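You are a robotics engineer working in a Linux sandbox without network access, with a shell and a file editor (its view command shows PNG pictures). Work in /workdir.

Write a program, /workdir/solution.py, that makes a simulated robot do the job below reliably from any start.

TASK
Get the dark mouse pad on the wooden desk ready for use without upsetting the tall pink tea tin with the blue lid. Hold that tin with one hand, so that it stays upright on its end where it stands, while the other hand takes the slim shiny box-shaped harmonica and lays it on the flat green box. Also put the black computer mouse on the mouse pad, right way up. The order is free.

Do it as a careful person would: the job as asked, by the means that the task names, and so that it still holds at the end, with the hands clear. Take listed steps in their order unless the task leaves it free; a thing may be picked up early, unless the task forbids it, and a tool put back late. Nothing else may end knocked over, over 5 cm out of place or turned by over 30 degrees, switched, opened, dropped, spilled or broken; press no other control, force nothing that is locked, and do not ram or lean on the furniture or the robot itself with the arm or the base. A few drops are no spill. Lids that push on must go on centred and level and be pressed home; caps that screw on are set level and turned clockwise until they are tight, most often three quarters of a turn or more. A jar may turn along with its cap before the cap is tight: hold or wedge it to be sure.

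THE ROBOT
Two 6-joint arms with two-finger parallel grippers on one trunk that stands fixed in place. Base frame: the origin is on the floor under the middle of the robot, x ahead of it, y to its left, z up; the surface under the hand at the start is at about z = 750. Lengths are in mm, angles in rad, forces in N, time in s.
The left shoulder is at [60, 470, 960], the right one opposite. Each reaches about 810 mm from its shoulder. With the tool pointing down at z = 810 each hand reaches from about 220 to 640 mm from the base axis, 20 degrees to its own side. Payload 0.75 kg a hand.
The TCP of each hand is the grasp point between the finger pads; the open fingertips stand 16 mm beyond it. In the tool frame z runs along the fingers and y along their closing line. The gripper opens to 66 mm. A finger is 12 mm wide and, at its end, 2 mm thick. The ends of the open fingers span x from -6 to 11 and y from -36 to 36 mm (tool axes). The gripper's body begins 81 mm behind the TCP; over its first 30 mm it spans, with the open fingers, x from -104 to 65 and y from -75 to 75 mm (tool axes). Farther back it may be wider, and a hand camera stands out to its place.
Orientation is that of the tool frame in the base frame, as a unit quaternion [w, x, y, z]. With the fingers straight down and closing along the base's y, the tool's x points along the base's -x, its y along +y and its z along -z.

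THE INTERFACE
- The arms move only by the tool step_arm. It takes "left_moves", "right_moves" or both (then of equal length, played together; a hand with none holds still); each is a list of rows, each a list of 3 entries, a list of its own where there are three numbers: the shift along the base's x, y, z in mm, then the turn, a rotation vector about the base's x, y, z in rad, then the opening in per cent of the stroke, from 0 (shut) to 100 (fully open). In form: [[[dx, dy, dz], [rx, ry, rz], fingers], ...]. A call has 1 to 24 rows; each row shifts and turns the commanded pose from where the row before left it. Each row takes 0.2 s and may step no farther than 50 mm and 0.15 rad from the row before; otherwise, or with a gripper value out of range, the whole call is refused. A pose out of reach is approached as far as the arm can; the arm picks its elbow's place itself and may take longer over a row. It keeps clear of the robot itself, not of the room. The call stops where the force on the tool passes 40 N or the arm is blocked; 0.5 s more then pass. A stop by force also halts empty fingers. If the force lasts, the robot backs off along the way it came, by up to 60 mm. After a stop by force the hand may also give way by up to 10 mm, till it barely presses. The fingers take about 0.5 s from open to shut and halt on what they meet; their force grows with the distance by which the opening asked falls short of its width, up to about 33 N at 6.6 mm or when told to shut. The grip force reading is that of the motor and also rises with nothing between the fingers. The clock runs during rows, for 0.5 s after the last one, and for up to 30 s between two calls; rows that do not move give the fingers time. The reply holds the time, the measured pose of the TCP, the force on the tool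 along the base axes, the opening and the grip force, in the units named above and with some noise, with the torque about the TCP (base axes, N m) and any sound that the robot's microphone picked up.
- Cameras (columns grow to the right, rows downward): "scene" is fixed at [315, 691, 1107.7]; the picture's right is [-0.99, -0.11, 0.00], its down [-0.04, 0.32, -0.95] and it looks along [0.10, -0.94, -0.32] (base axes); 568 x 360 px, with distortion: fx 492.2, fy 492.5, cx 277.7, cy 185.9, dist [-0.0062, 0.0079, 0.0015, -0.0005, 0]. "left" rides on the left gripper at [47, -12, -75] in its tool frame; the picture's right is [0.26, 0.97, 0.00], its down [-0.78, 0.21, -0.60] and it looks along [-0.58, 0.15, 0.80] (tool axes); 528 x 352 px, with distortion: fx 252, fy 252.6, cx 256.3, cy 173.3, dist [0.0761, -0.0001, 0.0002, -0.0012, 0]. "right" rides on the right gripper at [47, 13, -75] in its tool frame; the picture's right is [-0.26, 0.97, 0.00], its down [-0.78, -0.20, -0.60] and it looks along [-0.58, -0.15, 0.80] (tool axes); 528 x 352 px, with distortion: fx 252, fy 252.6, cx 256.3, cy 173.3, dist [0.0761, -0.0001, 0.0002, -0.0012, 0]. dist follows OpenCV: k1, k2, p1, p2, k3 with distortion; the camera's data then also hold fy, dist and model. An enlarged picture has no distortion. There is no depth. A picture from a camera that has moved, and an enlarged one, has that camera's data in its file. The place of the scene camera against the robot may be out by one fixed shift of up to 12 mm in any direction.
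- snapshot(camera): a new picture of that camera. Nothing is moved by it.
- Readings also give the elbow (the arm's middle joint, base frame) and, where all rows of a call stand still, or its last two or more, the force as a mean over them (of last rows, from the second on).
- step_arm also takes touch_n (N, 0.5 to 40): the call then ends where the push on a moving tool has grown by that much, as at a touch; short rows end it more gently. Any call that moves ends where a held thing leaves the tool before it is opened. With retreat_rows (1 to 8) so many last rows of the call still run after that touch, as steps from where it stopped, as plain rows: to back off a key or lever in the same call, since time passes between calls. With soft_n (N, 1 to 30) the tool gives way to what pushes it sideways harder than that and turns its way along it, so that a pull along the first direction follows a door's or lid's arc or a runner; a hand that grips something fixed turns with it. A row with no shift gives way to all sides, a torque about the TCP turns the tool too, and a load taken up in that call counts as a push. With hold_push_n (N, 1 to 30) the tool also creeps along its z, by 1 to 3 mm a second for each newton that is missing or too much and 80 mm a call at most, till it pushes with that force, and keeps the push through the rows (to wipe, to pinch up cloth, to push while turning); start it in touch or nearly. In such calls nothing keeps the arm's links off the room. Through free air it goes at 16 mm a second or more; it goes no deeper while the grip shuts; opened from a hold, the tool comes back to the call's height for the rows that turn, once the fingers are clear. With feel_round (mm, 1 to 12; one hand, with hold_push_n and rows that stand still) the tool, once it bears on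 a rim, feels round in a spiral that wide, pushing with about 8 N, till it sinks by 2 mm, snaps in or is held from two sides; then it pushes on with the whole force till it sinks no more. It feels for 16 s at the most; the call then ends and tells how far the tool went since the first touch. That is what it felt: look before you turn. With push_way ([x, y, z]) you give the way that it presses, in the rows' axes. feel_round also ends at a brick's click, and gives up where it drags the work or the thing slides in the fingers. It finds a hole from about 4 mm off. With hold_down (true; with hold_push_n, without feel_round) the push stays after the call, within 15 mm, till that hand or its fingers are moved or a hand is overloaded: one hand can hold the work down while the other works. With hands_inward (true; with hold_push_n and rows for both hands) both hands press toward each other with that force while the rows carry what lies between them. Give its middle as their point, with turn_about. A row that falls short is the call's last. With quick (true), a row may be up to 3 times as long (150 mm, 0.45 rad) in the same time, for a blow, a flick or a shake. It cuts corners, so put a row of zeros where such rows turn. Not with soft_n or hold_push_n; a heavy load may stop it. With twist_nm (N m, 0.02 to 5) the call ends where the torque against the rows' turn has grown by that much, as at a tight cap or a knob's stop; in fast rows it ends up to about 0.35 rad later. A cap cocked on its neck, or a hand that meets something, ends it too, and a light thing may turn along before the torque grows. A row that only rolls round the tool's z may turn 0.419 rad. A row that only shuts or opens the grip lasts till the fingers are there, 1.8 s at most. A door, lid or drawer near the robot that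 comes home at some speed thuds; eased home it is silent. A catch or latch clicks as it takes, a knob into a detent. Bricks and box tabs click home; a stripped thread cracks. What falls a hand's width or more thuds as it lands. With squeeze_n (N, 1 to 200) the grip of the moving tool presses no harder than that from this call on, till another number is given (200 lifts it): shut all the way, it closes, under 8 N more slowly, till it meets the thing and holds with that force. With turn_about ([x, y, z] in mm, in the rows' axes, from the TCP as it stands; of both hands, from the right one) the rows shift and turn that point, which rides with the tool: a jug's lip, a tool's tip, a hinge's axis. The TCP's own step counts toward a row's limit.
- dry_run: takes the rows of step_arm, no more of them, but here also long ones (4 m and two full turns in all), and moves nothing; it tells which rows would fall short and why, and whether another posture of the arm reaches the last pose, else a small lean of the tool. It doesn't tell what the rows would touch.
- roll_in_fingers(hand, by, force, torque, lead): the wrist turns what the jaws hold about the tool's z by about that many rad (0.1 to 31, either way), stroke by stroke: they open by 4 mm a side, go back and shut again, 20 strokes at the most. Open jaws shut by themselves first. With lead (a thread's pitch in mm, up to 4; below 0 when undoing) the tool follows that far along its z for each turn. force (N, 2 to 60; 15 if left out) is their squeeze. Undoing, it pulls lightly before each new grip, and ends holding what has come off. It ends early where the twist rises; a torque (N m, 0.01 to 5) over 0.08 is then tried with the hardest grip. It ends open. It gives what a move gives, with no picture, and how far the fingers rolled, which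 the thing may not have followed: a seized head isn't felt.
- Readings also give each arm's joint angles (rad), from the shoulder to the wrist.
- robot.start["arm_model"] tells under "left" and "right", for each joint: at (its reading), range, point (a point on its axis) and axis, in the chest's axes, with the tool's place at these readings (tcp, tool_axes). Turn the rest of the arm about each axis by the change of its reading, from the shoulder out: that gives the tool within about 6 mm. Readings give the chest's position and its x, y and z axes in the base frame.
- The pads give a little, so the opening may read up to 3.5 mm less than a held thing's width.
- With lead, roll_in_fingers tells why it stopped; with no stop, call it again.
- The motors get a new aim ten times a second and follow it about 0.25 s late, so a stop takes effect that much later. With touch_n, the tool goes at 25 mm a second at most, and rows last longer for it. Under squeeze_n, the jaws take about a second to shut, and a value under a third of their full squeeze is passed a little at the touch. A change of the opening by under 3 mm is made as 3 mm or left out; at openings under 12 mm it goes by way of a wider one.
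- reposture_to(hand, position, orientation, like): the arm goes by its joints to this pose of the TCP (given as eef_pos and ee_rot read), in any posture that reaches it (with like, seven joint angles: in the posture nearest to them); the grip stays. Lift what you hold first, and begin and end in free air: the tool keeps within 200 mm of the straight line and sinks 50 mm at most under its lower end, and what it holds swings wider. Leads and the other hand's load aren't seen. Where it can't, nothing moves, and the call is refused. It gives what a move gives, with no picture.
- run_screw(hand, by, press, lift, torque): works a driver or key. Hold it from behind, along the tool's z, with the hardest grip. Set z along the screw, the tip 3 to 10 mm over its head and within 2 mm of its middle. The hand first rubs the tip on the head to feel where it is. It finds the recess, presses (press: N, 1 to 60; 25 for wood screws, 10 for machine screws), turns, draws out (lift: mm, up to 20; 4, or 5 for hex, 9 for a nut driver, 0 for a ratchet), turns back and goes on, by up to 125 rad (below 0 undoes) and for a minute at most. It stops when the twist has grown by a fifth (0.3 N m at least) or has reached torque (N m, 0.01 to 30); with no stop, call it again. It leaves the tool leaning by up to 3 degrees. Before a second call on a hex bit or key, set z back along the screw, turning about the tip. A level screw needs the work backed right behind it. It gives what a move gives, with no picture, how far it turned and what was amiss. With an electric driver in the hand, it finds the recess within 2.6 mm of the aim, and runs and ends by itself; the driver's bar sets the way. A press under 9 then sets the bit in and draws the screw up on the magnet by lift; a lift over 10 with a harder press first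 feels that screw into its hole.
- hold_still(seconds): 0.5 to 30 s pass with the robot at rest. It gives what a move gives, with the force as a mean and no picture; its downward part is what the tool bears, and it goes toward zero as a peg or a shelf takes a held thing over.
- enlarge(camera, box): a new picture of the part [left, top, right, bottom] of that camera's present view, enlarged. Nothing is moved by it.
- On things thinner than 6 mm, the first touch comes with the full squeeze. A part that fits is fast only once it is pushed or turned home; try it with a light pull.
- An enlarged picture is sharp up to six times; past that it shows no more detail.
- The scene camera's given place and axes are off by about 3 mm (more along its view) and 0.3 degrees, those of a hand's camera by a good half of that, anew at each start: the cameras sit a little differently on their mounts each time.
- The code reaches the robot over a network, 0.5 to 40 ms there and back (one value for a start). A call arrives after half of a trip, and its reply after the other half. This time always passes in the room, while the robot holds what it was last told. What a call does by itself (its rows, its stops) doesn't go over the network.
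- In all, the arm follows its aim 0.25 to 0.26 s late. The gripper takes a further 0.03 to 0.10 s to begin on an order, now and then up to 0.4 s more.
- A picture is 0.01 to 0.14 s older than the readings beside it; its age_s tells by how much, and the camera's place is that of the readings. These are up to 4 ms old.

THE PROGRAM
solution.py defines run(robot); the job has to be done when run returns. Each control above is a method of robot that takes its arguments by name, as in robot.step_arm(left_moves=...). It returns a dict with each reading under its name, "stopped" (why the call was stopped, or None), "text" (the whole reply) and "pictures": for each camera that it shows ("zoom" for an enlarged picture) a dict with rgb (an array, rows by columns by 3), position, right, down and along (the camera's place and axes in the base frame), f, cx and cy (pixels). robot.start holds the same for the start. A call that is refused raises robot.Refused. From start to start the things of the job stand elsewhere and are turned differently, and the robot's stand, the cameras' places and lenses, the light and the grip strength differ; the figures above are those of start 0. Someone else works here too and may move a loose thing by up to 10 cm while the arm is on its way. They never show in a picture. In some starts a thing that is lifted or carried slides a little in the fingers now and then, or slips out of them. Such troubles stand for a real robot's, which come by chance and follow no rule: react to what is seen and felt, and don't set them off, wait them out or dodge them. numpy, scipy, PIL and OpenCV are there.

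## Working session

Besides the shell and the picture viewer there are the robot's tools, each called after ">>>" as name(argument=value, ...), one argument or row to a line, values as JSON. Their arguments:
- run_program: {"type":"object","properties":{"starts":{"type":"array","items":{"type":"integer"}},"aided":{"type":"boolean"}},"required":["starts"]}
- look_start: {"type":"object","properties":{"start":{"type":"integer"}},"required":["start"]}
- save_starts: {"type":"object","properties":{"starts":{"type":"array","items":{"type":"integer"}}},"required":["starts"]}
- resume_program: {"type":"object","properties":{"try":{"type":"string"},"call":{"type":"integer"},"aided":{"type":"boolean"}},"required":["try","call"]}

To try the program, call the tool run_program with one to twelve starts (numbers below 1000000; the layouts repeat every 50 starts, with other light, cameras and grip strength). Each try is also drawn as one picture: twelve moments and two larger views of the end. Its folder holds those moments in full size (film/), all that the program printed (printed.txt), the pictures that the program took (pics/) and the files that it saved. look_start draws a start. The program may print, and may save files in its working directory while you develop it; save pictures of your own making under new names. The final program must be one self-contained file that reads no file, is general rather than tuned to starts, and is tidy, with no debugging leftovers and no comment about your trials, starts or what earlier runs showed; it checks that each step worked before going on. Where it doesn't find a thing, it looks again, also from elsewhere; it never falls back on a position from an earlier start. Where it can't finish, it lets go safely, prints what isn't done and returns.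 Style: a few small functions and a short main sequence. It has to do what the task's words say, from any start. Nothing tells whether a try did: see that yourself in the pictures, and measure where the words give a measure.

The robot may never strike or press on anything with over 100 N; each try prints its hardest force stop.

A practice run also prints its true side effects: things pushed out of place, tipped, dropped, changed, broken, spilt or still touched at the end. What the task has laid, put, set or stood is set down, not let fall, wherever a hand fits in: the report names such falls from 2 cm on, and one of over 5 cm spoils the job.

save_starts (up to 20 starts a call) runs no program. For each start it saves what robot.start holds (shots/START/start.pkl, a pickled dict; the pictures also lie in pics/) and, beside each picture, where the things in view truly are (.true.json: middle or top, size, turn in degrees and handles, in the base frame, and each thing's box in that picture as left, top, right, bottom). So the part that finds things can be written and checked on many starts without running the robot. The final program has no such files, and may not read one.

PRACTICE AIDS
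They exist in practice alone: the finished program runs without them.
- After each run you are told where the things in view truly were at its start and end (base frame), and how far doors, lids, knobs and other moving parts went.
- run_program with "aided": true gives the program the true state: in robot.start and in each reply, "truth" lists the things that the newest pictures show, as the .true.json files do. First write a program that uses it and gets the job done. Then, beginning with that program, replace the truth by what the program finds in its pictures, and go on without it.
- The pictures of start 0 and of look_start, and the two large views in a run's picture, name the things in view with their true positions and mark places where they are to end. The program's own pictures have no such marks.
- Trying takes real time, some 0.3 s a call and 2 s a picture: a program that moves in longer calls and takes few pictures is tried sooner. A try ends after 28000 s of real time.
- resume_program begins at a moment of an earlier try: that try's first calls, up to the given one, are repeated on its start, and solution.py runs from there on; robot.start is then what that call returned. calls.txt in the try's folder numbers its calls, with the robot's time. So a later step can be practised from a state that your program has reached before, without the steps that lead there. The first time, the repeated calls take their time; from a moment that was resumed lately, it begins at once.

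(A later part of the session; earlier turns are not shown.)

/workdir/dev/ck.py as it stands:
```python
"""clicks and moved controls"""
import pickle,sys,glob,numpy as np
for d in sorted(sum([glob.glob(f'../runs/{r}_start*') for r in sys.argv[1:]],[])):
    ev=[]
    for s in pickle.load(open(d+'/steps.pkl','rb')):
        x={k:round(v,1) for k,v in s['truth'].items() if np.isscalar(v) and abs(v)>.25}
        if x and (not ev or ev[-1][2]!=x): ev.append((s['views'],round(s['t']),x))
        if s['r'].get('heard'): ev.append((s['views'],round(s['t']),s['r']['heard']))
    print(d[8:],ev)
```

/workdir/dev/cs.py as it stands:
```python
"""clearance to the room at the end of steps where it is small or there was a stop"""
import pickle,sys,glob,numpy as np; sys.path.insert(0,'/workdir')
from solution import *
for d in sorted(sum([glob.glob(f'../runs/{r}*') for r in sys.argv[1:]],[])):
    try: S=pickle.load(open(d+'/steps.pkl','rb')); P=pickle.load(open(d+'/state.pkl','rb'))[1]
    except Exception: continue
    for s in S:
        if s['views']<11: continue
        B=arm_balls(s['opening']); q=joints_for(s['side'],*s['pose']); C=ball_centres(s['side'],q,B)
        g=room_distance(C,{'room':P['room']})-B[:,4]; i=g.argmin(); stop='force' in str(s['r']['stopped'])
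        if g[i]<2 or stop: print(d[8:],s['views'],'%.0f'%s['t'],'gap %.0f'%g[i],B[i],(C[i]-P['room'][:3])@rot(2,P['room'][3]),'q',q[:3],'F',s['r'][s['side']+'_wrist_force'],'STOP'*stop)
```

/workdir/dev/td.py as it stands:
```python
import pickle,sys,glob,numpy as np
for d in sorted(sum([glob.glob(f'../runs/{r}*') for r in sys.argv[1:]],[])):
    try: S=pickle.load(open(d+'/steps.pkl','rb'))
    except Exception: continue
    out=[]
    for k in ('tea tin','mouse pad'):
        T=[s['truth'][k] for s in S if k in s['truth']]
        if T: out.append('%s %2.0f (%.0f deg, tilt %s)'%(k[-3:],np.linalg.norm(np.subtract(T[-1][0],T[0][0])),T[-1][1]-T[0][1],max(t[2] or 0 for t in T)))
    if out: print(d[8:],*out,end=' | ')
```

```bash
cd /workdir/dev; cp -r ../src ../old/src_043; export OMP_NUM_THREADS=1 OPENBLAS_NUM_THREADS=1; python ck.py 043; python cs.py 043 | cut -c1-200; python td.py 043 | cut -c1-220; python pe.py 043; for n in 48 46 34 11; do cat ../runs/043_start$n/printed.txt | tail -3; done
```

```text
043_start11 []
043_start34 []
043_start46 []
043_start48 []
043_start34 17 261 gap 1 [ 1. 80.  0.  0. 25.] [-201.31 -332.76  263.6 ] q [0.84 1.1  0.83] F [-19.3, -19.6, 5.4] 
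043_start34 17 263 gap -0 [ 1. 80.  0.  0. 25.] [-198.71 -331.05  240.65] q [0.84 1.17 0.81] F [-13.3, -14.1, 7.8] 
043_start34 17 265 gap -1 [ 1. 80.  0.  0. 25.] [-197.68 -329.95  237.11] q [0.84 1.18 0.78] F [-15.8, -20.2, 8.6] 
043_start34 17 266 gap -1 [ 1. 80.  0.  0. 25.] [-197.58 -329.85  236.58] q [0.84 1.19 0.78] F [-3.8, -6.7, 0.3] 
043_start46 18 277 gap -3 [  1. 140.   0.   0.  25.] [-184.29 -322.29  257.42] q [0.73 1.07 0.83] F [5.5, 6.1, 3.7] 
043_start46 18 278 gap -3 [  1. 140.   0.   0.  25.] [-184.29 -322.29  257.42] q [0.73 1.07 0.83] F [2.1, 2.7, 5.0] 
043_start46 18 280 gap -1 [  1. 140.   0.   0.  25.] [-181.6  -319.92  248.19] q [0.73 1.1  0.78] F [-21.3, -20.8, 5.3] 
043_start46 18 282 gap 1 [  1. 110.   0.   0.  25.] [-201.83 -335.58  232.46] q [0.73 1.17 0.77] F [-20.2, -17.1, 8.1] 
043_start11 tin 10 (1 deg, tilt 2) pad 10 (-1 deg, tilt 0) | 043_start34 tin  5 (0 deg, tilt 1) pad  3 (-1 deg, tilt 0) | 043_start46 tin  6 (-1 deg, tilt 1) pad  2 (0 deg, tilt 0) | 043_start48 tin  2 (1 deg, tilt 0) pa
043_start11 mou  -14   54 lean 0.85 oh  1.03 h 29.0 z 31.9 32.3 cost 30.66 turn -0.33 of -0.32 shift  41 of  50 []
043_start11 mou  -14   90 lean 0.56 oh  0.94 h 29.0 z 28.0 26.2 cost 10.62 turn -1.18 of -0.53 shift  77 of  83 []
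043_start34 mou  -42  -70 lean 0.94 oh  1.16 h 20.6 z 21.4 20.8 cost 34.59 turn  0.68 of  0.74 shift  40 of  40 []
043_start34 mou  -42  -22 lean 0.56 oh  0.78 h 14.2 z 13.8 13.6 cost  4.20 turn  0.23 of  0.23 shift  16 of  12 []
043_start46 mou  -14   90 lean 0.92 oh  1.12 h 29.0 z 29.5 33.7 cost 53.72 turn -0.37 of -0.53 shift  72 of  83 []
043_start46 mou   42  -54 lean 0.50 oh  0.08 h  9.4 z  8.6 12.4 cost 10.02 turn -0.65 of -0.57 shift  31 of  31 []
043_start46 mou  -42   38 lean 0.62 oh  0.95 h 20.7 z 21.0 20.7 cost  6.48 turn -0.18 of -0.40 shift  37 of  22 []
043_start46 mou  -42   22 lean 0.46 oh  0.73 h  8.5 z  8.7 10.5 cost  4.52 turn -0.22 of -0.23 shift  17 of  12 []
043_start48 mou  -14   54 lean 0.88 oh  1.06 h 28.5 z 26.5 27.3 cost 70.12 turn -0.29 of -0.32 shift  49 of  50 []
043_start48 mou  -42  -70 lean 0.70 oh  0.16 h 21.0 z 19.9 18.8 cost 16.30 turn  0.82 of  0.74 shift  45 of  40 []
043_start48 mou  -42  -38 lean 0.81 oh  0.35 h 20.7 z 22.1 17.5 cost 14.66 turn  0.31 of  0.40 shift  31 of  22 []
043_start48 mou  -42  -38 lean 1.00 oh  0.52 h 20.9 z 21.7 21.6 cost 17.26 turn  0.38 of  0.40 shift  36 of  22 []
```

View /workdir/runs/043_start48/film.png

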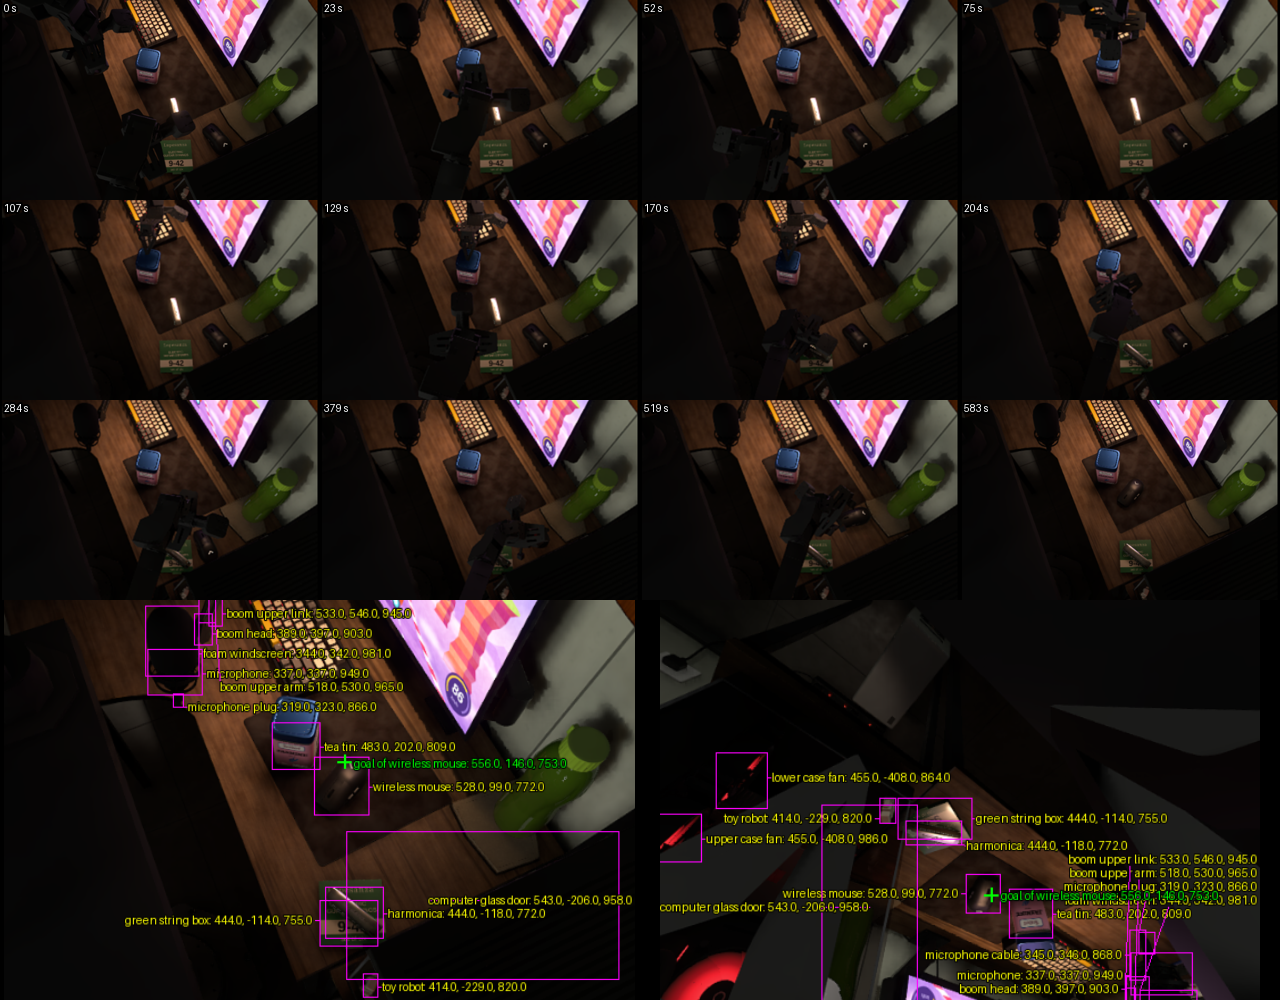

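>>> run_program(
  starts=[68,63,77,85,99,120],
  aided=true,
)

```text
start 68: the program ran to its end; ended at 503 s after 176 calls; force stops 0; side effects: none; picture: runs/044_start68/film.png
truly, at the start (base frame, mm): tea tin middle [451.0, 249.0, 809.0], turned -19.0 degrees; harmonica middle [501.0, 126.0, 763.0], turned -113.0 degrees; green string box middle [350.0, -50.0, 755.0], turned -90.0 degrees; wireless mouse middle [516.0, -44.0, 769.0], turned -32.0 degrees; mouse pad top [505.0, 191.0, 753.0], turned -90.0 degrees; computer glass door middle [492.0, -157.0, 958.0], turned to 0.0 degrees (shut 0.0, open 42.0); foam windscreen middle [294.0, 392.0, 981.0], turned 136.0 degrees; toy robot middle [363.0, -181.0, 820.0], turned -140.0 degrees; microphone middle [287.0, 387.0, 949.0], turned to -0.0 degrees (shut -25.0, open 25.0); microphone mute button middle [257.0, 375.0, 925.0], slid to -0.0 (shut 0.0, open 2.0); green string box flap middle [349.0, -50.0, 761.0], turned to -0.0 degrees (shut 0.0, open 150.0); lid middle [451.0, 249.0, 860.0], turned -19.0 degrees; microphone plug middle [269.0, 373.0, 866.0], turned -90.0 degrees; microphone cable middle [295.0, 396.0, 868.0]; mouse back button middle [490.0, -29.0, 769.0], slid to -0.0 (shut 0.0, open 1.0); mouse forward button middle [499.0, -15.0, 769.0], slid to -0.0 (shut 0.0, open 1.0)
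truly, at the end (base frame, mm): tea tin middle [449.0, 239.0, 809.0], turned -19.0 degrees; harmonica middle [352.0, -53.0, 772.0], turned 136.0 degrees; green string box middle [351.0, -50.0, 755.0], turned -90.0 degrees; wireless mouse middle [483.0, 130.0, 772.0], turned -46.0 degrees; mouse pad top [504.0, 187.0, 753.0], turned -90.0 degrees; foam windscreen middle [294.0, 392.0, 981.0], turned 136.0 degrees; microphone middle [287.0, 387.0, 949.0], turned to -0.0 degrees (shut -25.0, open 25.0); boom head middle [339.0, 447.0, 903.0], turned to -0.0 degrees (shut -45.0, open 12.0); microphone cable middle [295.0, 396.0, 868.0]; microphone plug middle [269.0, 373.0, 866.0], turned -90.0 degrees; boom upper arm middle [468.0, 580.0, 965.0], turned to 0.0 degrees (shut -12.0, open 45.0); boom upper link middle [483.0, 596.0, 945.0], turned to 0.0 degrees (shut -12.0, open 45.0); lower case fan middle [405.0, -360.0, 864.0], turned to 0.0 degrees (shut 0.0, open 360.0); toy robot middle [363.0, -181.0, 820.0], turned -140.0 degrees; glass-sided computer middle [499.0, -290.0, 941.0], turned -90.0 degrees; computer glass door middle [492.0, -157.0, 958.0], turned to 0.0 degrees (shut 0.0, open 42.0)
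truly, parts that move: computer glass door turns from 0 (shut) to 42 (open) degrees: 0 at the start, 0 to 0 on the way, 0 at the end; microphone turns from -25 (shut) to 25 (open) degrees: -0 at the start, -0 to -0 on the way, -0 at the end; microphone mute button slides from 0 (shut) to 2 (open) mm: -0 at the start, -0 to -0 on the way, -0 at the end; green string box flap turns from 0 (shut) to 150 (open) degrees: -0 at the start, -0 to -0 on the way, -0 at the end; mouse back button slides from 0 (shut) to 1 (open) mm: -0 at the start, -0 to 0.6 on the way, -0 at the end; mouse forward button slides from 0 (shut) to 1 (open) mm: -0 at the start, -0 to -0 on the way, -0 at the end; boom head turns from -45 (shut) to 12 (open) degrees: -0 at the start, -0 to -0 on the way, -0 at the end; forward arrow key slides from 0 (shut) to 4 (open) mm: -0 at the start, -0 to -0 on the way, -0 at the end

start 63: the program ran to its end; ended at 367 s after 135 calls; force stops 0; side effects: none; picture: runs/044_start63/film.png
truly, at the start (base frame, mm): tea tin middle [616.0, 179.0, 809.0], turned 108.0 degrees; harmonica middle [452.0, 3.0, 763.0], turned -71.0 degrees; green string box middle [397.0, -157.0, 755.0], turned -148.0 degrees; wireless mouse middle [602.0, -149.0, 769.0], turned 177.0 degrees; mouse pad top [555.0, 91.0, 753.0], turned -90.0 degrees; mobile phone middle [386.0, 730.0, 754.0], turned -78.0 degrees; computer glass door middle [542.0, -257.0, 958.0], turned to 0.0 degrees (shut 0.0, open 42.0); green string box flap middle [397.0, -156.0, 761.0], turned to -0.0 degrees (shut 0.0, open 150.0); toy robot middle [413.0, -281.0, 820.0], turned -140.0 degrees; orange usb stick middle [374.0, 805.0, 754.0], turned -71.0 degrees; tuner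 power button middle [413.0, 836.0, 768.0], slid to -0.0 (shut 0.0, open 2.0); string winder head middle [495.0, 764.0, 757.0], turned to 0.0 degrees (shut 0.0, open 360.0); guitar tuner middle [430.0, 870.0, 758.0], turned -98.0 degrees; furry clip microphone middle [567.0, 530.0, 1009.0], turned -90.0 degrees; boom upper arm middle [518.0, 480.0, 965.0], turned to 0.0 degrees (shut -12.0, open 45.0); boom upper link middle [533.0, 496.0, 945.0], turned to 0.0 degrees (shut -12.0, open 45.0)
truly, at the end (base frame, mm): tea tin middle [619.0, 173.0, 809.0], turned 107.0 degrees; harmonica middle [398.0, -157.0, 772.0], turned 162.0 degrees; green string box middle [397.0, -157.0, 755.0], turned -148.0 degrees; wireless mouse middle [534.0, 33.0, 772.0], turned -64.0 degrees; mouse pad top [556.0, 89.0, 753.0], turned -90.0 degrees; foam windscreen middle [344.0, 292.0, 981.0], turned 136.0 degrees; microphone middle [337.0, 287.0, 949.0], turned to -0.0 degrees (shut -25.0, open 25.0); boom head middle [389.0, 347.0, 903.0], turned to -0.0 degrees (shut -45.0, open 12.0); boom upper arm middle [518.0, 480.0, 965.0], turned to 0.0 degrees (shut -12.0, open 45.0); microphone cable middle [345.0, 296.0, 868.0]; microphone plug middle [319.0, 273.0, 866.0], turned -90.0 degrees; boom upper link middle [533.0, 496.0, 945.0], turned to 0.0 degrees (shut -12.0, open 45.0); furry clip microphone middle [567.0, 530.0, 1009.0], turned -90.0 degrees; upper case fan middle [455.0, -460.0, 986.0], turned to 0.0 degrees (shut 0.0, open 360.0); toy robot middle [413.0, -281.0, 820.0], turned -140.0 degrees; lower case fan middle [455.0, -460.0, 864.0], turned to 0.0 degrees (shut 0.0, open 360.0)
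truly, parts that move: computer glass door turns from 0 (shut) to 42 (open) degrees: 0 at the start, 0 to 0 on the way, 0 at the end; green string box flap turns from 0 (shut) to 150 (open) degrees: -0 at the start, -0 to -0 on the way, -0 at the end; tuner power button slides from 0 (shut) to 2 (open) mm: -0 at the start, -0 to -0 on the way, -0 at the end; string winder head turns from 0 (shut) to 360 (open) degrees: 0 at the start, 0 to 0 on the way, 0 at the end; boom upper arm turns from -12 (shut) to 45 (open) degrees: 0 at the start, 0 to 0 on the way, 0 at the end; boom upper link turns from -12 (shut) to 45 (open) degrees: 0 at the start, 0 to 0 on the way, 0 at the end; boom elbow turns from -35 (shut) to 15 (open) degrees: -0 at the start, -0 to -0 on the way, -0 at the end; microphone turns from -25 (shut) to 25 (open) degrees: -0 at the start, -0 to -0 on the way, -0 at the end

start 77: the program ran to its end; ended at 485 s after 145 calls; force stops 0; side effects: none; picture: runs/044_start77/film.png
truly, at the start (base frame, mm): tea tin middle [424.0, 47.0, 809.0], turned -27.0 degrees; harmonica middle [560.0, 56.0, 763.0], turned -4.0 degrees; green string box middle [338.0, -143.0, 755.0], turned -83.0 degrees; wireless mouse middle [516.0, -125.0, 769.0], turned -77.0 degrees; mouse pad top [505.0, 91.0, 753.0], turned -90.0 degrees; foam windscreen middle [294.0, 292.0, 981.0], turned 136.0 degrees; microphone middle [287.0, 287.0, 949.0], turned to -0.0 degrees (shut -25.0, open 25.0); lid middle [424.0, 47.0, 860.0], turned -27.0 degrees; microphone plug middle [269.0, 273.0, 866.0], turned -90.0 degrees; computer glass door middle [493.0, -257.0, 958.0], turned to -0.0 degrees (shut 0.0, open 42.0); microphone cable middle [295.0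, 296.0, 868.0]; boom head middle [339.0, 347.0, 903.0], turned to -0.0 degrees (shut -45.0, open 12.0); toy robot middle [363.0, -281.0, 820.0], turned -140.0 degrees; green string box flap middle [337.0, -143.0, 761.0], turned to -0.0 degrees (shut 0.0, open 150.0); forward arrow key middle [484.0, 267.0, 778.0], slid to -0.0 (shut 0.0, open 4.0); upper case fan middle [405.0, -459.0, 986.0], turned to 0.0 degrees (shut 0.0, open 360.0)
truly, at the end (base frame, mm): tea tin middle [425.0, 45.0, 809.0], turned -26.0 degrees; harmonica middle [348.0, -144.0, 772.0], turned -44.0 degrees; green string box middle [338.0, -143.0, 755.0], turned -83.0 degrees; wireless mouse middle [574.0, -30.0, 772.0], turned -88.0 degrees; mouse pad top [506.0, 90.0, 753.0], turned -90.0 degrees; foam windscreen middle [294.0, 292.0, 981.0], turned 136.0 degrees; boom head middle [339.0, 347.0, 903.0], turned to -0.0 degrees (shut -45.0, open 12.0); microphone middle [287.0, 287.0, 949.0], turned to -0.0 degrees (shut -25.0, open 25.0); boom upper arm middle [468.0, 480.0, 965.0], turned to 0.0 degrees (shut -12.0, open 45.0); furry clip microphone middle [517.0, 530.0, 1009.0], turned -90.0 degrees; boom upper link middle [483.0, 496.0, 945.0], turned to 0.0 degrees (shut -12.0, open 45.0); microphone cable middle [295.0, 296.0, 868.0]; microphone plug middle [269.0, 273.0, 866.0], turned -90.0 degrees; toy robot middle [363.0, -281.0, 820.0], turned -140.0 degrees; lower case fan middle [405.0, -459.0, 864.0], turned to 0.0 degrees (shut 0.0, open 360.0); computer glass door middle [493.0, -257.0, 958.0], turned to -0.0 degrees (shut 0.0, open 42.0)
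truly, parts that move: microphone turns from -25 (shut) to 25 (open) degrees: -0 at the start, -0 to -0 on the way, -0 at the end; computer glass door turns from 0 (shut) to 42 (open) degrees: -0 at the start, -0 to -0 on the way, -0 at the end; boom head turns from -45 (shut) to 12 (open) degrees: -0 at the start, -0 to -0 on the way, -0 at the end; green string box flap turns from 0 (shut) to 150 (open) degrees: -0 at the start, -0 to -0 on the way, -0 at the end; forward arrow key slides from 0 (shut) to 4 (open) mm: -0 at the start, -0 to -0 on the way, -0 at the end; upper case fan turns from 0 (shut) to 360 (open) degrees: 0 at the start, 0 to 0 on the way, 0 at the end; end key slides from 0 (shut) to 4 (open) mm: -0 at the start, -0 to -0 on the way, -0 at the end; down arrow key slides from 0 (shut) to 4 (open) mm: -0 at the start, -0 to -0 on the way, -0 at the end

start 85: the program ran to its end; ended at 415 s after 146 calls; force stops 0; side effects: none; picture: runs/044_start85/film.png
truly, at the start (base frame, mm): tea tin middle [496.0, 179.0, 809.0], turned -140.0 degrees; harmonica middle [384.0, 41.0, 763.0], turned -92.0 degrees; green string box middle [320.0, -180.0, 755.0], turned -173.0 degrees; wireless mouse middle [471.0, -172.0, 769.0], turned 113.0 degrees; foam windscreen middle [294.0, 292.0, 981.0], turned 136.0 degrees; microphone middle [287.0, 287.0, 949.0], turned to -0.0 degrees (shut -25.0, open 25.0); lid middle [496.0, 179.0, 860.0], turned -140.0 degrees; boom head middle [339.0, 347.0, 903.0], turned to -0.0 degrees (shut -45.0, open 12.0); microphone cable middle [295.0, 296.0, 868.0]; microphone plug middle [269.0, 273.0, 866.0], turned -90.0 degrees; computer glass door middle [492.0, -257.0, 958.0], turned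 to 0.0 degrees (shut 0.0, open 42.0); toy robot middle [363.0, -281.0, 820.0], turned -140.0 degrees; green string box flap middle [320.0, -179.0, 761.0], turned to -0.0 degrees (shut 0.0, open 150.0); second mouse button middle [437.0, -169.0, 773.0], slid to -0.0 (shut 0.0, open 1.0); forward arrow key middle [484.0, 267.0, 778.0], slid to -0.0 (shut 0.0, open 4.0); scroll wheel middle [442.0, -185.0, 772.0], turned to 0.0 degrees (shut 0.0, open 360.0)
truly, at the end (base frame, mm): tea tin middle [494.0, 189.0, 809.0], turned -144.0 degrees; harmonica middle [314.0, -183.0, 772.0], turned 161.0 degrees; green string box middle [314.0, -186.0, 755.0], turned -169.0 degrees; wireless mouse middle [473.0, 20.0, 772.0], turned 131.0 degrees; mouse pad top [494.0, 103.0, 753.0], turned -95.0 degrees; foam windscreen middle [294.0, 292.0, 981.0], turned 136.0 degrees; boom head middle [339.0, 347.0, 903.0], turned to -0.0 degrees (shut -45.0, open 12.0); microphone middle [287.0, 287.0, 949.0], turned to -0.0 degrees (shut -25.0, open 25.0); boom upper arm middle [468.0, 480.0, 965.0], turned to 0.0 degrees (shut -12.0, open 45.0); boom upper link middle [483.0, 496.0, 945.0], turned to 0.0 degrees (shut -12.0, open 45.0); furry clip microphone middle [517.0, 530.0, 1009.0], turned -90.0 degrees; microphone cable middle [295.0, 296.0, 868.0]; upper case fan middle [405.0, -460.0, 986.0], turned to 0.0 degrees (shut 0.0, open 360.0); microphone plug middle [269.0, 273.0, 866.0], turned -90.0 degrees; toy robot middle [363.0, -281.0, 820.0], turned -140.0 degrees; lower case fan middle [405.0, -460.0, 864.0], turned to 0.0 degrees (shut 0.0, open 360.0)
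truly, parts that move: microphone turns from -25 (shut) to 25 (open) degrees: -0 at the start, -0 to -0 on the way, -0 at the end; boom head turns from -45 (shut) to 12 (open) degrees: -0 at the start, -0 to -0 on the way, -0 at the end; computer glass door turns from 0 (shut) to 42 (open) degrees: 0 at the start, 0 to 0 on the way, 0 at the end; green string box flap turns from 0 (shut) to 150 (open) degrees: -0 at the start, -0 to -0 on the way, -0 at the end; second mouse button slides from 0 (shut) to 1 (open) mm: -0 at the start, -0 to -0 on the way, -0 at the end; forward arrow key slides from 0 (shut) to 4 (open) mm: -0 at the start, -0 to -0 on the way, -0 at the end; scroll wheel turns from 0 (shut) to 360 (open) degrees: 0 at the start, 0 to 0 on the way, 0 at the end; end key slides from 0 (shut) to 4 (open) mm: -0 at the start, -0 to -0 on the way, -0 at the end

start 99: the program ran to its end; ended at 401 s after 147 calls; force stops 0; side effects: none; picture: runs/044_start99/film.png
truly, at the start (base frame, mm): tea tin middle [491.0, 166.0, 809.0], turned 107.0 degrees; harmonica middle [557.0, 28.0, 763.0], turned 5.0 degrees; green string box middle [337.0, -179.0, 755.0], turned -6.0 degrees; wireless mouse middle [497.0, -174.0, 769.0], turned 106.0 degrees; mouse pad top [505.0, 91.0, 753.0], turned -90.0 degrees; foam windscreen middle [294.0, 292.0, 981.0], turned 136.0 degrees; microphone middle [287.0, 287.0, 949.0], turned to -0.0 degrees (shut -25.0, open 25.0); microphone mute button middle [257.0, 275.0, 925.0], slid to -0.0 (shut 0.0, open 2.0); microphone plug middle [269.0, 273.0, 866.0], turned -90.0 degrees; computer glass door middle [492.0, -257.0, 958.0], turned to 0.0 degrees (shut 0.0, open 42.0); toy robot middle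 [363.0, -281.0, 820.0], turned -140.0 degrees; lid middle [491.0, 166.0, 860.0], turned 107.0 degrees; green string box flap middle [337.0, -180.0, 761.0], turned to -0.0 degrees (shut 0.0, open 150.0); second mouse button middle [464.0, -167.0, 773.0], slid to -0.0 (shut 0.0, open 1.0); scroll wheel middle [466.0, -183.0, 772.0], turned to 0.0 degrees (shut 0.0, open 360.0); main mouse button middle [473.0, -198.0, 774.0], slid to -0.0 (shut 0.0, open 1.0)
truly, at the end (base frame, mm): tea tin middle [490.0, 180.0, 809.0], turned 104.0 degrees; harmonica middle [329.0, -183.0, 772.0], turned -48.0 degrees; green string box middle [327.0, -182.0, 755.0], turned 0.0 degrees; wireless mouse middle [470.0, 16.0, 772.0], turned 130.0 degrees; mouse pad top [499.0, 108.0, 753.0], turned -93.0 degrees; foam windscreen middle [294.0, 292.0, 981.0], turned 136.0 degrees; boom head middle [339.0, 347.0, 903.0], turned to -0.0 degrees (shut -45.0, open 12.0); microphone middle [287.0, 287.0, 949.0], turned to -0.0 degrees (shut -25.0, open 25.0); boom upper arm middle [468.0, 480.0, 965.0], turned to 0.0 degrees (shut -12.0, open 45.0); boom upper link middle [483.0, 496.0, 945.0], turned to 0.0 degrees (shut -12.0, open 45.0); microphone cable middle [295.0, 296.0, 868.0]; microphone plug middle [269.0, 273.0, 866.0], turned -90.0 degrees; toy robot middle [363.0, -281.0, 820.0], turned -140.0 degrees; lower case fan middle [405.0, -460.0, 864.0], turned to 0.0 degrees (shut 0.0, open 360.0); computer glass door middle [492.0, -257.0, 958.0], turned to 0.0 degrees (shut 0.0, open 42.0); green string box flap middle [327.0, -183.0, 761.0], turned to -0.0 degrees (shut 0.0, open 150.0)
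truly, parts that move: microphone turns from -25 (shut) to 25 (open) degrees: -0 at the start, -0 to -0 on the way, -0 at the end; microphone mute button slides from 0 (shut) to 2 (open) mm: -0 at the start, -0 to -0 on the way, -0 at the end; computer glass door turns from 0 (shut) to 42 (open) degrees: 0 at the start, 0 to 0 on the way, 0 at the end; green string box flap turns from 0 (shut) to 150 (open) degrees: -0 at the start, -0 to -0 on the way, -0 at the end; second mouse button slides from 0 (shut) to 1 (open) mm: -0 at the start, -0 to -0 on the way, -0 at the end; scroll wheel turns from 0 (shut) to 360 (open) degrees: 0 at the start, 0 to 0 on the way, 0 at the end; main mouse button slides from 0 (shut) to 1 (open) mm: -0 at the start, -0 to -0 on the way, -0 at the end; forward arrow key slides from 0 (shut) to 4 (open) mm: -0 at the start, -0 to -0 on the way, -0 at the end

start 120: the program ran to its end; ended at 421 s after 146 calls; force stops 0; side effects: none; picture: runs/044_start120/film.png
truly, at the start (base frame, mm): tea tin middle [561.0, 175.0, 809.0], turned 63.0 degrees; harmonica middle [569.0, 28.0, 763.0], turned 130.0 degrees; green string box middle [391.0, -159.0, 755.0], turned -144.0 degrees; wireless mouse middle [622.0, -150.0, 769.0], turned 177.0 degrees; mouse pad top [555.0, 91.0, 753.0], turned -90.0 degrees; microphone middle [338.0, 287.0, 948.0], turned to -0.0 degrees (shut -25.0, open 25.0); foam windscreen middle [345.0, 292.0, 980.0], turned 150.0 degrees; microphone mute button middle [307.0, 274.0, 925.0], slid to -0.0 (shut 0.0, open 2.0); microphone plug middle [320.0, 273.0, 866.0], turned -90.0 degrees; lid middle [561.0, 175.0, 860.0], turned 63.0 degrees; forward arrow key middle [534.0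, 267.0, 778.0], slid to -0.0 (shut 0.0, open 4.0); computer glass door middle [542.0, -257.0, 958.0], turned to 0.0 degrees (shut 0.0, open 42.0); down arrow key middle [534.0, 286.0, 778.0], slid to -0.0 (shut 0.0, open 4.0); end key middle [553.0, 267.0, 780.0], slid to -0.0 (shut 0.0, open 4.0); back arrow key middle [535.0, 306.0, 778.0], slid to -0.0 (shut 0.0, open 4.0); up arrow key middle [553.0, 286.0, 780.0], slid to -0.0 (shut 0.0, open 4.0)
truly, at the end (base frame, mm): tea tin middle [560.0, 168.0, 809.0], turned 63.0 degrees; harmonica middle [393.0, -166.0, 772.0], turned -94.0 degrees; green string box middle [391.0, -159.0, 755.0], turned -144.0 degrees; wireless mouse middle [529.0, 38.0, 772.0], turned -63.0 degrees; mouse pad top [555.0, 88.0, 753.0], turned -90.0 degrees; foam windscreen middle [345.0, 292.0, 980.0], turned 150.0 degrees; microphone middle [338.0, 287.0, 948.0], turned to -0.0 degrees (shut -25.0, open 25.0); boom head middle [390.0, 347.0, 902.0], turned to 0.1 degrees (shut -45.0, open 12.0); boom upper arm middle [518.0, 479.0, 965.0], turned to -0.1 degrees (shut -12.0, open 45.0); microphone cable middle [346.0, 296.0, 867.0]; microphone plug middle [320.0, 273.0, 866.0], turned -90.0 degrees; boom upper link middle [533.0, 495.0, 945.0], turned to -0.1 degrees (shut -12.0, open 45.0); toy robot middle [413.0, -281.0, 820.0], turned -140.0 degrees; lower case fan middle [455.0, -460.0, 864.0], turned to 0.0 degrees (shut 0.0, open 360.0); computer glass door middle [542.0, -257.0, 958.0], turned to 0.0 degrees (shut 0.0, open 42.0); green string box flap middle [391.0, -159.0, 761.0], turned to -0.0 degrees (shut 0.0, open 150.0)
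truly, parts that move: microphone turns from -25 (shut) to 25 (open) degrees: -0 at the start, -0 to -0 on the way, -0 at the end; microphone mute button slides from 0 (shut) to 2 (open) mm: -0 at the start, -0 to -0 on the way, -0 at the end; forward arrow key slides from 0 (shut) to 4 (open) mm: -0 at the start, -0 to -0 on the way, -0 at the end; computer glass door turns from 0 (shut) to 42 (open) degrees: 0 at the start, 0 to 0 on the way, 0 at the end; down arrow key slides from 0 (shut) to 4 (open) mm: -0 at the start, -0 to -0 on the way, -0 at the end; end key slides from 0 (shut) to 4 (open) mm: -0 at the start, -0 to -0 on the way, -0 at the end; back arrow key slides from 0 (shut) to 4 (open) mm: -0 at the start, -0 to -0 on the way, -0 at the end; up arrow key slides from 0 (shut) to 4 (open) mm: -0 at the start, -0 to -0 on the way, -0 at the end
```

```bash
cd /workdir/dev; export OMP_NUM_THREADS=1 OPENBLAS_NUM_THREADS=1; python ck.py 044; python cs.py 044 | cut -c1-200; python td.py 044 | tr '|' '\n'; python pe.py 044; for n in 68 63 77 85 99 120; do cat ../runs/044_start$n/printed.txt | tail -3; done; cat ck.py; sed -n '11,200p' ../runs/044_start68/notes.txt | cut -c1-170
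```

```text
044_start120 []
044_start63 []
044_start68 [(28, 475, {'mouse back button': 0.6}), (28, 475, 'click'), (28, 476, {'mouse back button': 0.6})]
044_start77 []
044_start85 []
044_start99 []
044_start77 13 218 gap 1 [ 1. 80.  0.  0. 25.] [-168.42  180.81  301.69] q [-0.63  0.91  1.26] F [19.3, -13.3, -9.2] 
044_start77 13 219 gap 1 [ 1. 80.  0.  0. 25.] [-168.46  180.84  301.62] q [-0.63  0.91  1.26] F [17.5, -12.1, -8.8] 
044_start77 13 220 gap 2 [ 1. 80.  0.  0. 25.] [-168.61  180.95  302.3 ] q [-0.63  0.91  1.26] F [17.1, -12.1, -8.6] 
044_start120 tin  7 (0 deg, tilt 0) pad  3 (0 deg, tilt 0) 
 044_start63 tin  7 (-1 deg, tilt 1) pad  2 (0 deg, tilt 0) 
 044_start68 tin 10 (0 deg, tilt 0) pad  4 (0 deg, tilt 0) 
 044_start77 tin  2 (1 deg, tilt 1) pad  2 (-1 deg, tilt 0) 
 044_start85 tin 10 (-4 deg, tilt 1) pad 16 (-4 deg, tilt 0) 
 044_start99 tin 14 (-3 deg, tilt 1) pad 18 (-3 deg, tilt 0) 
 044_start120 mou  -42  -90 lean 0.74 oh  0.90 h 20.9 z 20.9 23.0 cost 10.18 turn  0.84 of  0.96 shift  67 of  51 []
044_start63 mou  -42  -70 lean 0.69 oh  0.87 h 19.9 z 21.6 20.7 cost  7.39 turn  0.73 of  0.74 shift  36 of  40 []
044_start68 mou   42  -22 lean 0.73 oh -0.14 h  8.0 z  8.6  9.7 cost 16.89 turn -0.25 of -0.23 shift  11 of  12 []
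044_start68 mou  -42   38 lean 0.82 oh  0.95 h 21.0 z 20.8 24.5 cost 12.35 turn -0.31 of -0.40 shift  28 of  22 []
044_start68 mou  -42   22 lean 0.61 oh  0.84 h 15.3 z 14.6 18.6 cost  5.53 turn -0.26 of -0.23 shift  17 of  12 []
044_start77 har    0   22 lean 0.66 oh -0.20 h  9.1 z  9.5  6.2 cost 14.46 turn -0.14 of  0.00 shift  15 of  22 []
044_start85 mou  -42  -90 lean 0.58 oh  0.96 h 20.9 z 19.2 22.0 cost  6.51 turn  0.23 of  0.96 shift  86 of  51 []
044_start99 mou  -42 -110 lean 0.75 oh  0.97 h 21.0 z 21.1 22.0 cost 11.33 turn  0.06 of  1.17 shift 104 of  62 []
"""clicks and moved controls"""
import pickle,sys,glob,numpy as np
for d in sorted(sum([glob.glob(f'../runs/{r}_start*') for r in sys.argv[1:]],[])):
    ev=[]
    for s in pickle.load(open(d+'/steps.pkl','rb')):
        x={k:round(v,1) for k,v in s['truth'].items() if np.isscalar(v) and abs(v)>.25}
        if x and (not ev or ev[-1][2]!=x): ev.append((s['views'],round(s['t']),x))
        if s['r'].get('heard'): ev.append((s['views'],round(s['t']),s['r']['heard']))
    print(d[8:],ev)
[11] awkward 2.32
[11] tin grip [ 2.55  0.62 -0.    0.61] 0.00
[12] close tin [ 3.21  0.14  0.   -0.01] [3.14 0.33] 0.87 1.00
[12] pressed 3.69 [-0.16  0.29  0.8 ] [ 0.7  3.  17.4] 55.0
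[12] held [ 0.11 -0.23  0.83] [ 7.3  2.8 18.8] 54.7 7.2
[12] grasp harmonica 0.00 [ -0.72  -0.79  -0.07  -0.25 -23.89] 2.31
[13] close harmonica [-5.15 -7.7   0.   -0.01] [ 0.06 -1.76] 0.88 1.00
[13] down [-0.44 -0.5  -3.94] [-5.2 -7.8  7.6]
[13] closed 27.2 33.3 -5.33
[13] carry [ 0.22 -0.06 -1.69 -0.03  5.64  0.   -0.    0.06] 1.22
[13] STOP right 159.60 stopped in row 11 (right hand): the held thing left the tool; the commanded pose is now the measured [11.2 16.6 -1.6] [ 0.94  1.1   0.81 -0.15  0.4
[13] set [ 0.    0.   34.22  0.    0.  ] [11.2 16.6 -1.6] 0.0
[14] close box [-0.59 -0.21  0.    0.02] [-0.57 -0.21] 0.82 0.82
[15] close harmonica [-2.36 -6.04  0.    0.01] [-0.55 -4.28] 0.92 1.00
[15] grasp harmonica 0.00 [ -0.92  -0.86  -0.02  -0.15 -16.24] 1.95
[16] close harmonica [-8.2  -6.94  0.   -0.04] [-0.88 -0.75] 0.88 1.00
[16] down [-2.65  0.6  -4.51] [0.6 4.7 5.4]
[16] closed 27.2 32.6 -4.99
[16] carry [-0.25 -0.34 -1.5  -1.47  0.33  0.03 -0.03  0.02] 0.94
[16] set [-0.45 -0.22  1.2  -0.    0.  ] [ -3.4 -10.8  10.3] 27.2
[17] close box [ 1.15  0.88  0.   -0.01] [1.16 0.83] 0.86 0.90
[18] close harmonica [ 3.87 -0.31  0.    0.01] [ 3.85 -0.2 ] 0.89 1.00
[18] tin after [470.92 262.33 864.91] [-0.3  0.2 17.1] 54.1 6.6
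[19] close tin [-3.31 -6.1   0.    0.  ] [-2.33 -4.51] 0.82 0.47
[19] grasp mouse 0.85 [ 0.6  -0.53 -0.15 -0.02 35.  ] 410.23
[19] shove (42, -22, array([-0.  ,  0.73, -0.92,  8.  ,  9.99])) 16.89
[20] close mouse [-2.56  1.01  0.   -0.01] [-1.64 -0.08] 0.83 0.40
[21] close mouse [ 1.87  2.94  0.   -0.01] [1.95 2.87] 0.85 1.00
[21] grasp mouse 0.83 [ 0.81 -0.82 -0.15 -0.02 35.  ] 327.83
[21] shove (-42, 38, array([-0.51,  0.82, -0.8 , 20.99,  6.41])) 12.35
[22] close mouse [0. 0. 0. 0.] [0. 0.] 0 0.00
[23] close mouse [-0.34  0.77  0.    0.  ] [-0.17  0.65] 0.84 1.00
[24] close mouse [-2.78  5.93  0.    0.09] [-1.71  5.33] 0.81 1.00
[24] grasp mouse 0.81 [ -0.7   -0.77  -0.15  -0.02 -12.5 ] 10.09
[24] shove (-42, 22, array([-0.38,  0.61,  2.21, 15.35,  9.82])) 5.53
[25] close mouse [0. 0. 0. 0.] [0. 0.] 0 0.00
[26] close mouse [-1.67  1.14  0.    0.02] [-1.55  1.19] 0.73 1.00
[27] close mouse [ 3.    3.26  0.   -0.04] [2.59 3.05] 0.64 1.00
[27] grasp mouse 0.84 [ -0.13  -0.84  -0.    -0.01 -12.5 ] 2.91
[28] close mouse [-1.78 -2.19  0.   -0.09] [-0.07 -2.07] 0.56 1.00
[28] down [-1.44 -1.5  -3.38] [-6.  -7.6 11.1]
[28] closed 61.4 33.1 -3.47
[28] carry [-0.33 -0.61  0.64  4.89  0.81  0.04  0.25 -0.1 ] 1.27
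[28] set [2.05 2.5  5.93 0.01 0.  ] [-2.4 -6.3  6.7] 59.5
[29] close pad [-1.34 -3.17  0.    0.01] [-0.26 -2.79] 0.73 0.31
[30] close mouse [-1.84 -4.09  0.   -0.01] [-1.07 -3.76] 0.64 1.00
[31] close box [-0.77 -0.45  0.   -0.  ] [-0.77 -0.46] 0.85 0.92
[32] close harmonica [-0.53 -1.26  0.   -0.  ] [-0.56 -1.23] 0.88 1.00
```

```bash
cd /workdir/dev; export OMP_NUM_THREADS=1 OPENBLAS_NUM_THREADS=1; cat mm.py; python mm.py 044_start85 'wireless mouse' 'mouse pad' 'green string box' | cut -c1-220 | tail -40; grep -n "mouse\|shove" ../runs/044_start85/notes.txt | cut -c1-150; grep -n "mouse\|shove" ../runs/044_start99/notes.txt | cut -c1-150
```

```text
"""steps in which box/harmonica moved"""
import pickle,sys,glob,numpy as np; sys.path.insert(0,'/workdir')
from solution import *
for d in sorted(glob.glob(f'../runs/{sys.argv[1]}*')):
    S=pickle.load(open(d+'/steps.pkl','rb')); last={}
    print(d)
    for s in S:
        for k in sys.argv[2:] or ('green string box','harmonica'):
            if k in s['truth']:
                p=np.array(s['truth'][k][0],float)
                if k in last and length(p-last[k][0])>3: print('  ',k,'view',last[k][1],'->',s['views'],'t %.0f'%s['t'],last[k][0],p,'tip',s['pose'][1]+s['pose'][0]@FINGERTIP,'open',s['opening'])
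                last[k]=(p,s['views'])
../runs/044_start85
   green string box view 13 -> 13 t 184 [ 320. -180.  755.] [ 318. -184.  755.] tip [ 319.93 -178.63  762.25] open 42
   wireless mouse view 17 -> 17 t 276 [ 471. -172.  769.] [ 415. -106.  769.] tip [ 474.01 -117.9   771.96] open 0
   mouse pad view 16 -> 17 t 276 [506.  89. 753.] [494. 103. 751.] tip [ 474.01 -117.9   771.96] open 0
   green string box view 17 -> 17 t 276 [ 318. -184.  755.] [ 314. -186.  755.] tip [ 474.01 -117.9   771.96] open 0
   wireless mouse view 21 -> 21 t 328 [ 414. -106.  769.] [ 413. -106.  797.] tip [428.35 -98.87 783.21] open 0
   wireless mouse view 21 -> 21 t 332 [ 413. -106.  797.] [448. -44. 794.] tip [463.2  -37.59 778.84] open 0
   wireless mouse view 21 -> 21 t 336 [448. -44. 794.] [473.  22. 794.] tip [487.12  30.31 779.63] open 0
   wireless mouse view 21 -> 21 t 339 [473.  22. 794.] [475.  23. 789.] tip [489.35  31.49 774.24] open 0
   wireless mouse view 21 -> 21 t 341 [475.  23. 789.] [473.  20. 773.] tip [486.79  28.54 758.75] open 0
9:[11] search mouse [ 476.13 -172.81  750.      3.56] [0.8, 0.69, 0.48, 0.61]
26:[16] grasp mouse 0.34 [ -1.     0.44   0.02  -0.02 -12.5 ] 107.42
27:[16] shove (-42, -90, array([-0.88,  0.58, -3.83, 20.91,  9.42])) 6.51
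28:[17] close mouse [-0.52  2.58  0.   -0.01] [-0.42  2.54] 0.66 0.79
29:[18] close mouse [-19.84  10.22   0.     0.07] [-19.83  10.22] 0.16 1.00
30:[20] search mouse [ 420.24 -107.19  750.      3.79] [0.71, 0.59]
31:[20] grasp mouse 0.36 [ -0.09   0.36   0.    -0.01 -12.5 ] 1.29
32:[21] close mouse [-2.66 -0.64  0.   -0.  ] [-2.5  -0.58] 0.57 1.00
40:[27] close mouse [ 0.68 -3.49  0.   -0.03] [ 0.68 -3.49] 0.49 1.00
9:[11] search mouse [ 501.68 -173.75  750.      3.44] [0.8, 0.69, 0.56, 0.49, 0.43, 0.45, 0.66, 0.51]
26:[16] grasp mouse 0.34 [ -0.13   0.58   0.02  -0.02 -12.5 ] 118.53
27:[16] shove (-42, -110, array([-0.71,  0.75, -0.63, 21.  ,  6.05])) 11.33
28:[17] close mouse [0. 0. 0. 0.] [0. 0.] 0 0.00
29:[18] close mouse [-0.09 -0.32  0.    0.01] [-0.11 -0.3 ] 0.76 1.00
30:[19] close mouse [4.21 0.61 0.   0.08] [4.15 0.74] 0.10 1.00
31:[21] search mouse [435.17 -94.23 750.     3.5 ] [0.62, 0.52, 0.32, 0.33, 0.47, 0.44]
32:[21] grasp mouse 0.35 [  0.11   0.35  -0.     0.01 -12.5 ] 1.27
33:[22] close mouse [-4.28 -0.02  0.   -0.01] [-2.66  0.52] 0.53 0.70
40:[26] close mouse [ 0.09 -3.5   0.   -0.02] [ 0.11 -3.5 ] 0.46 1.00
```

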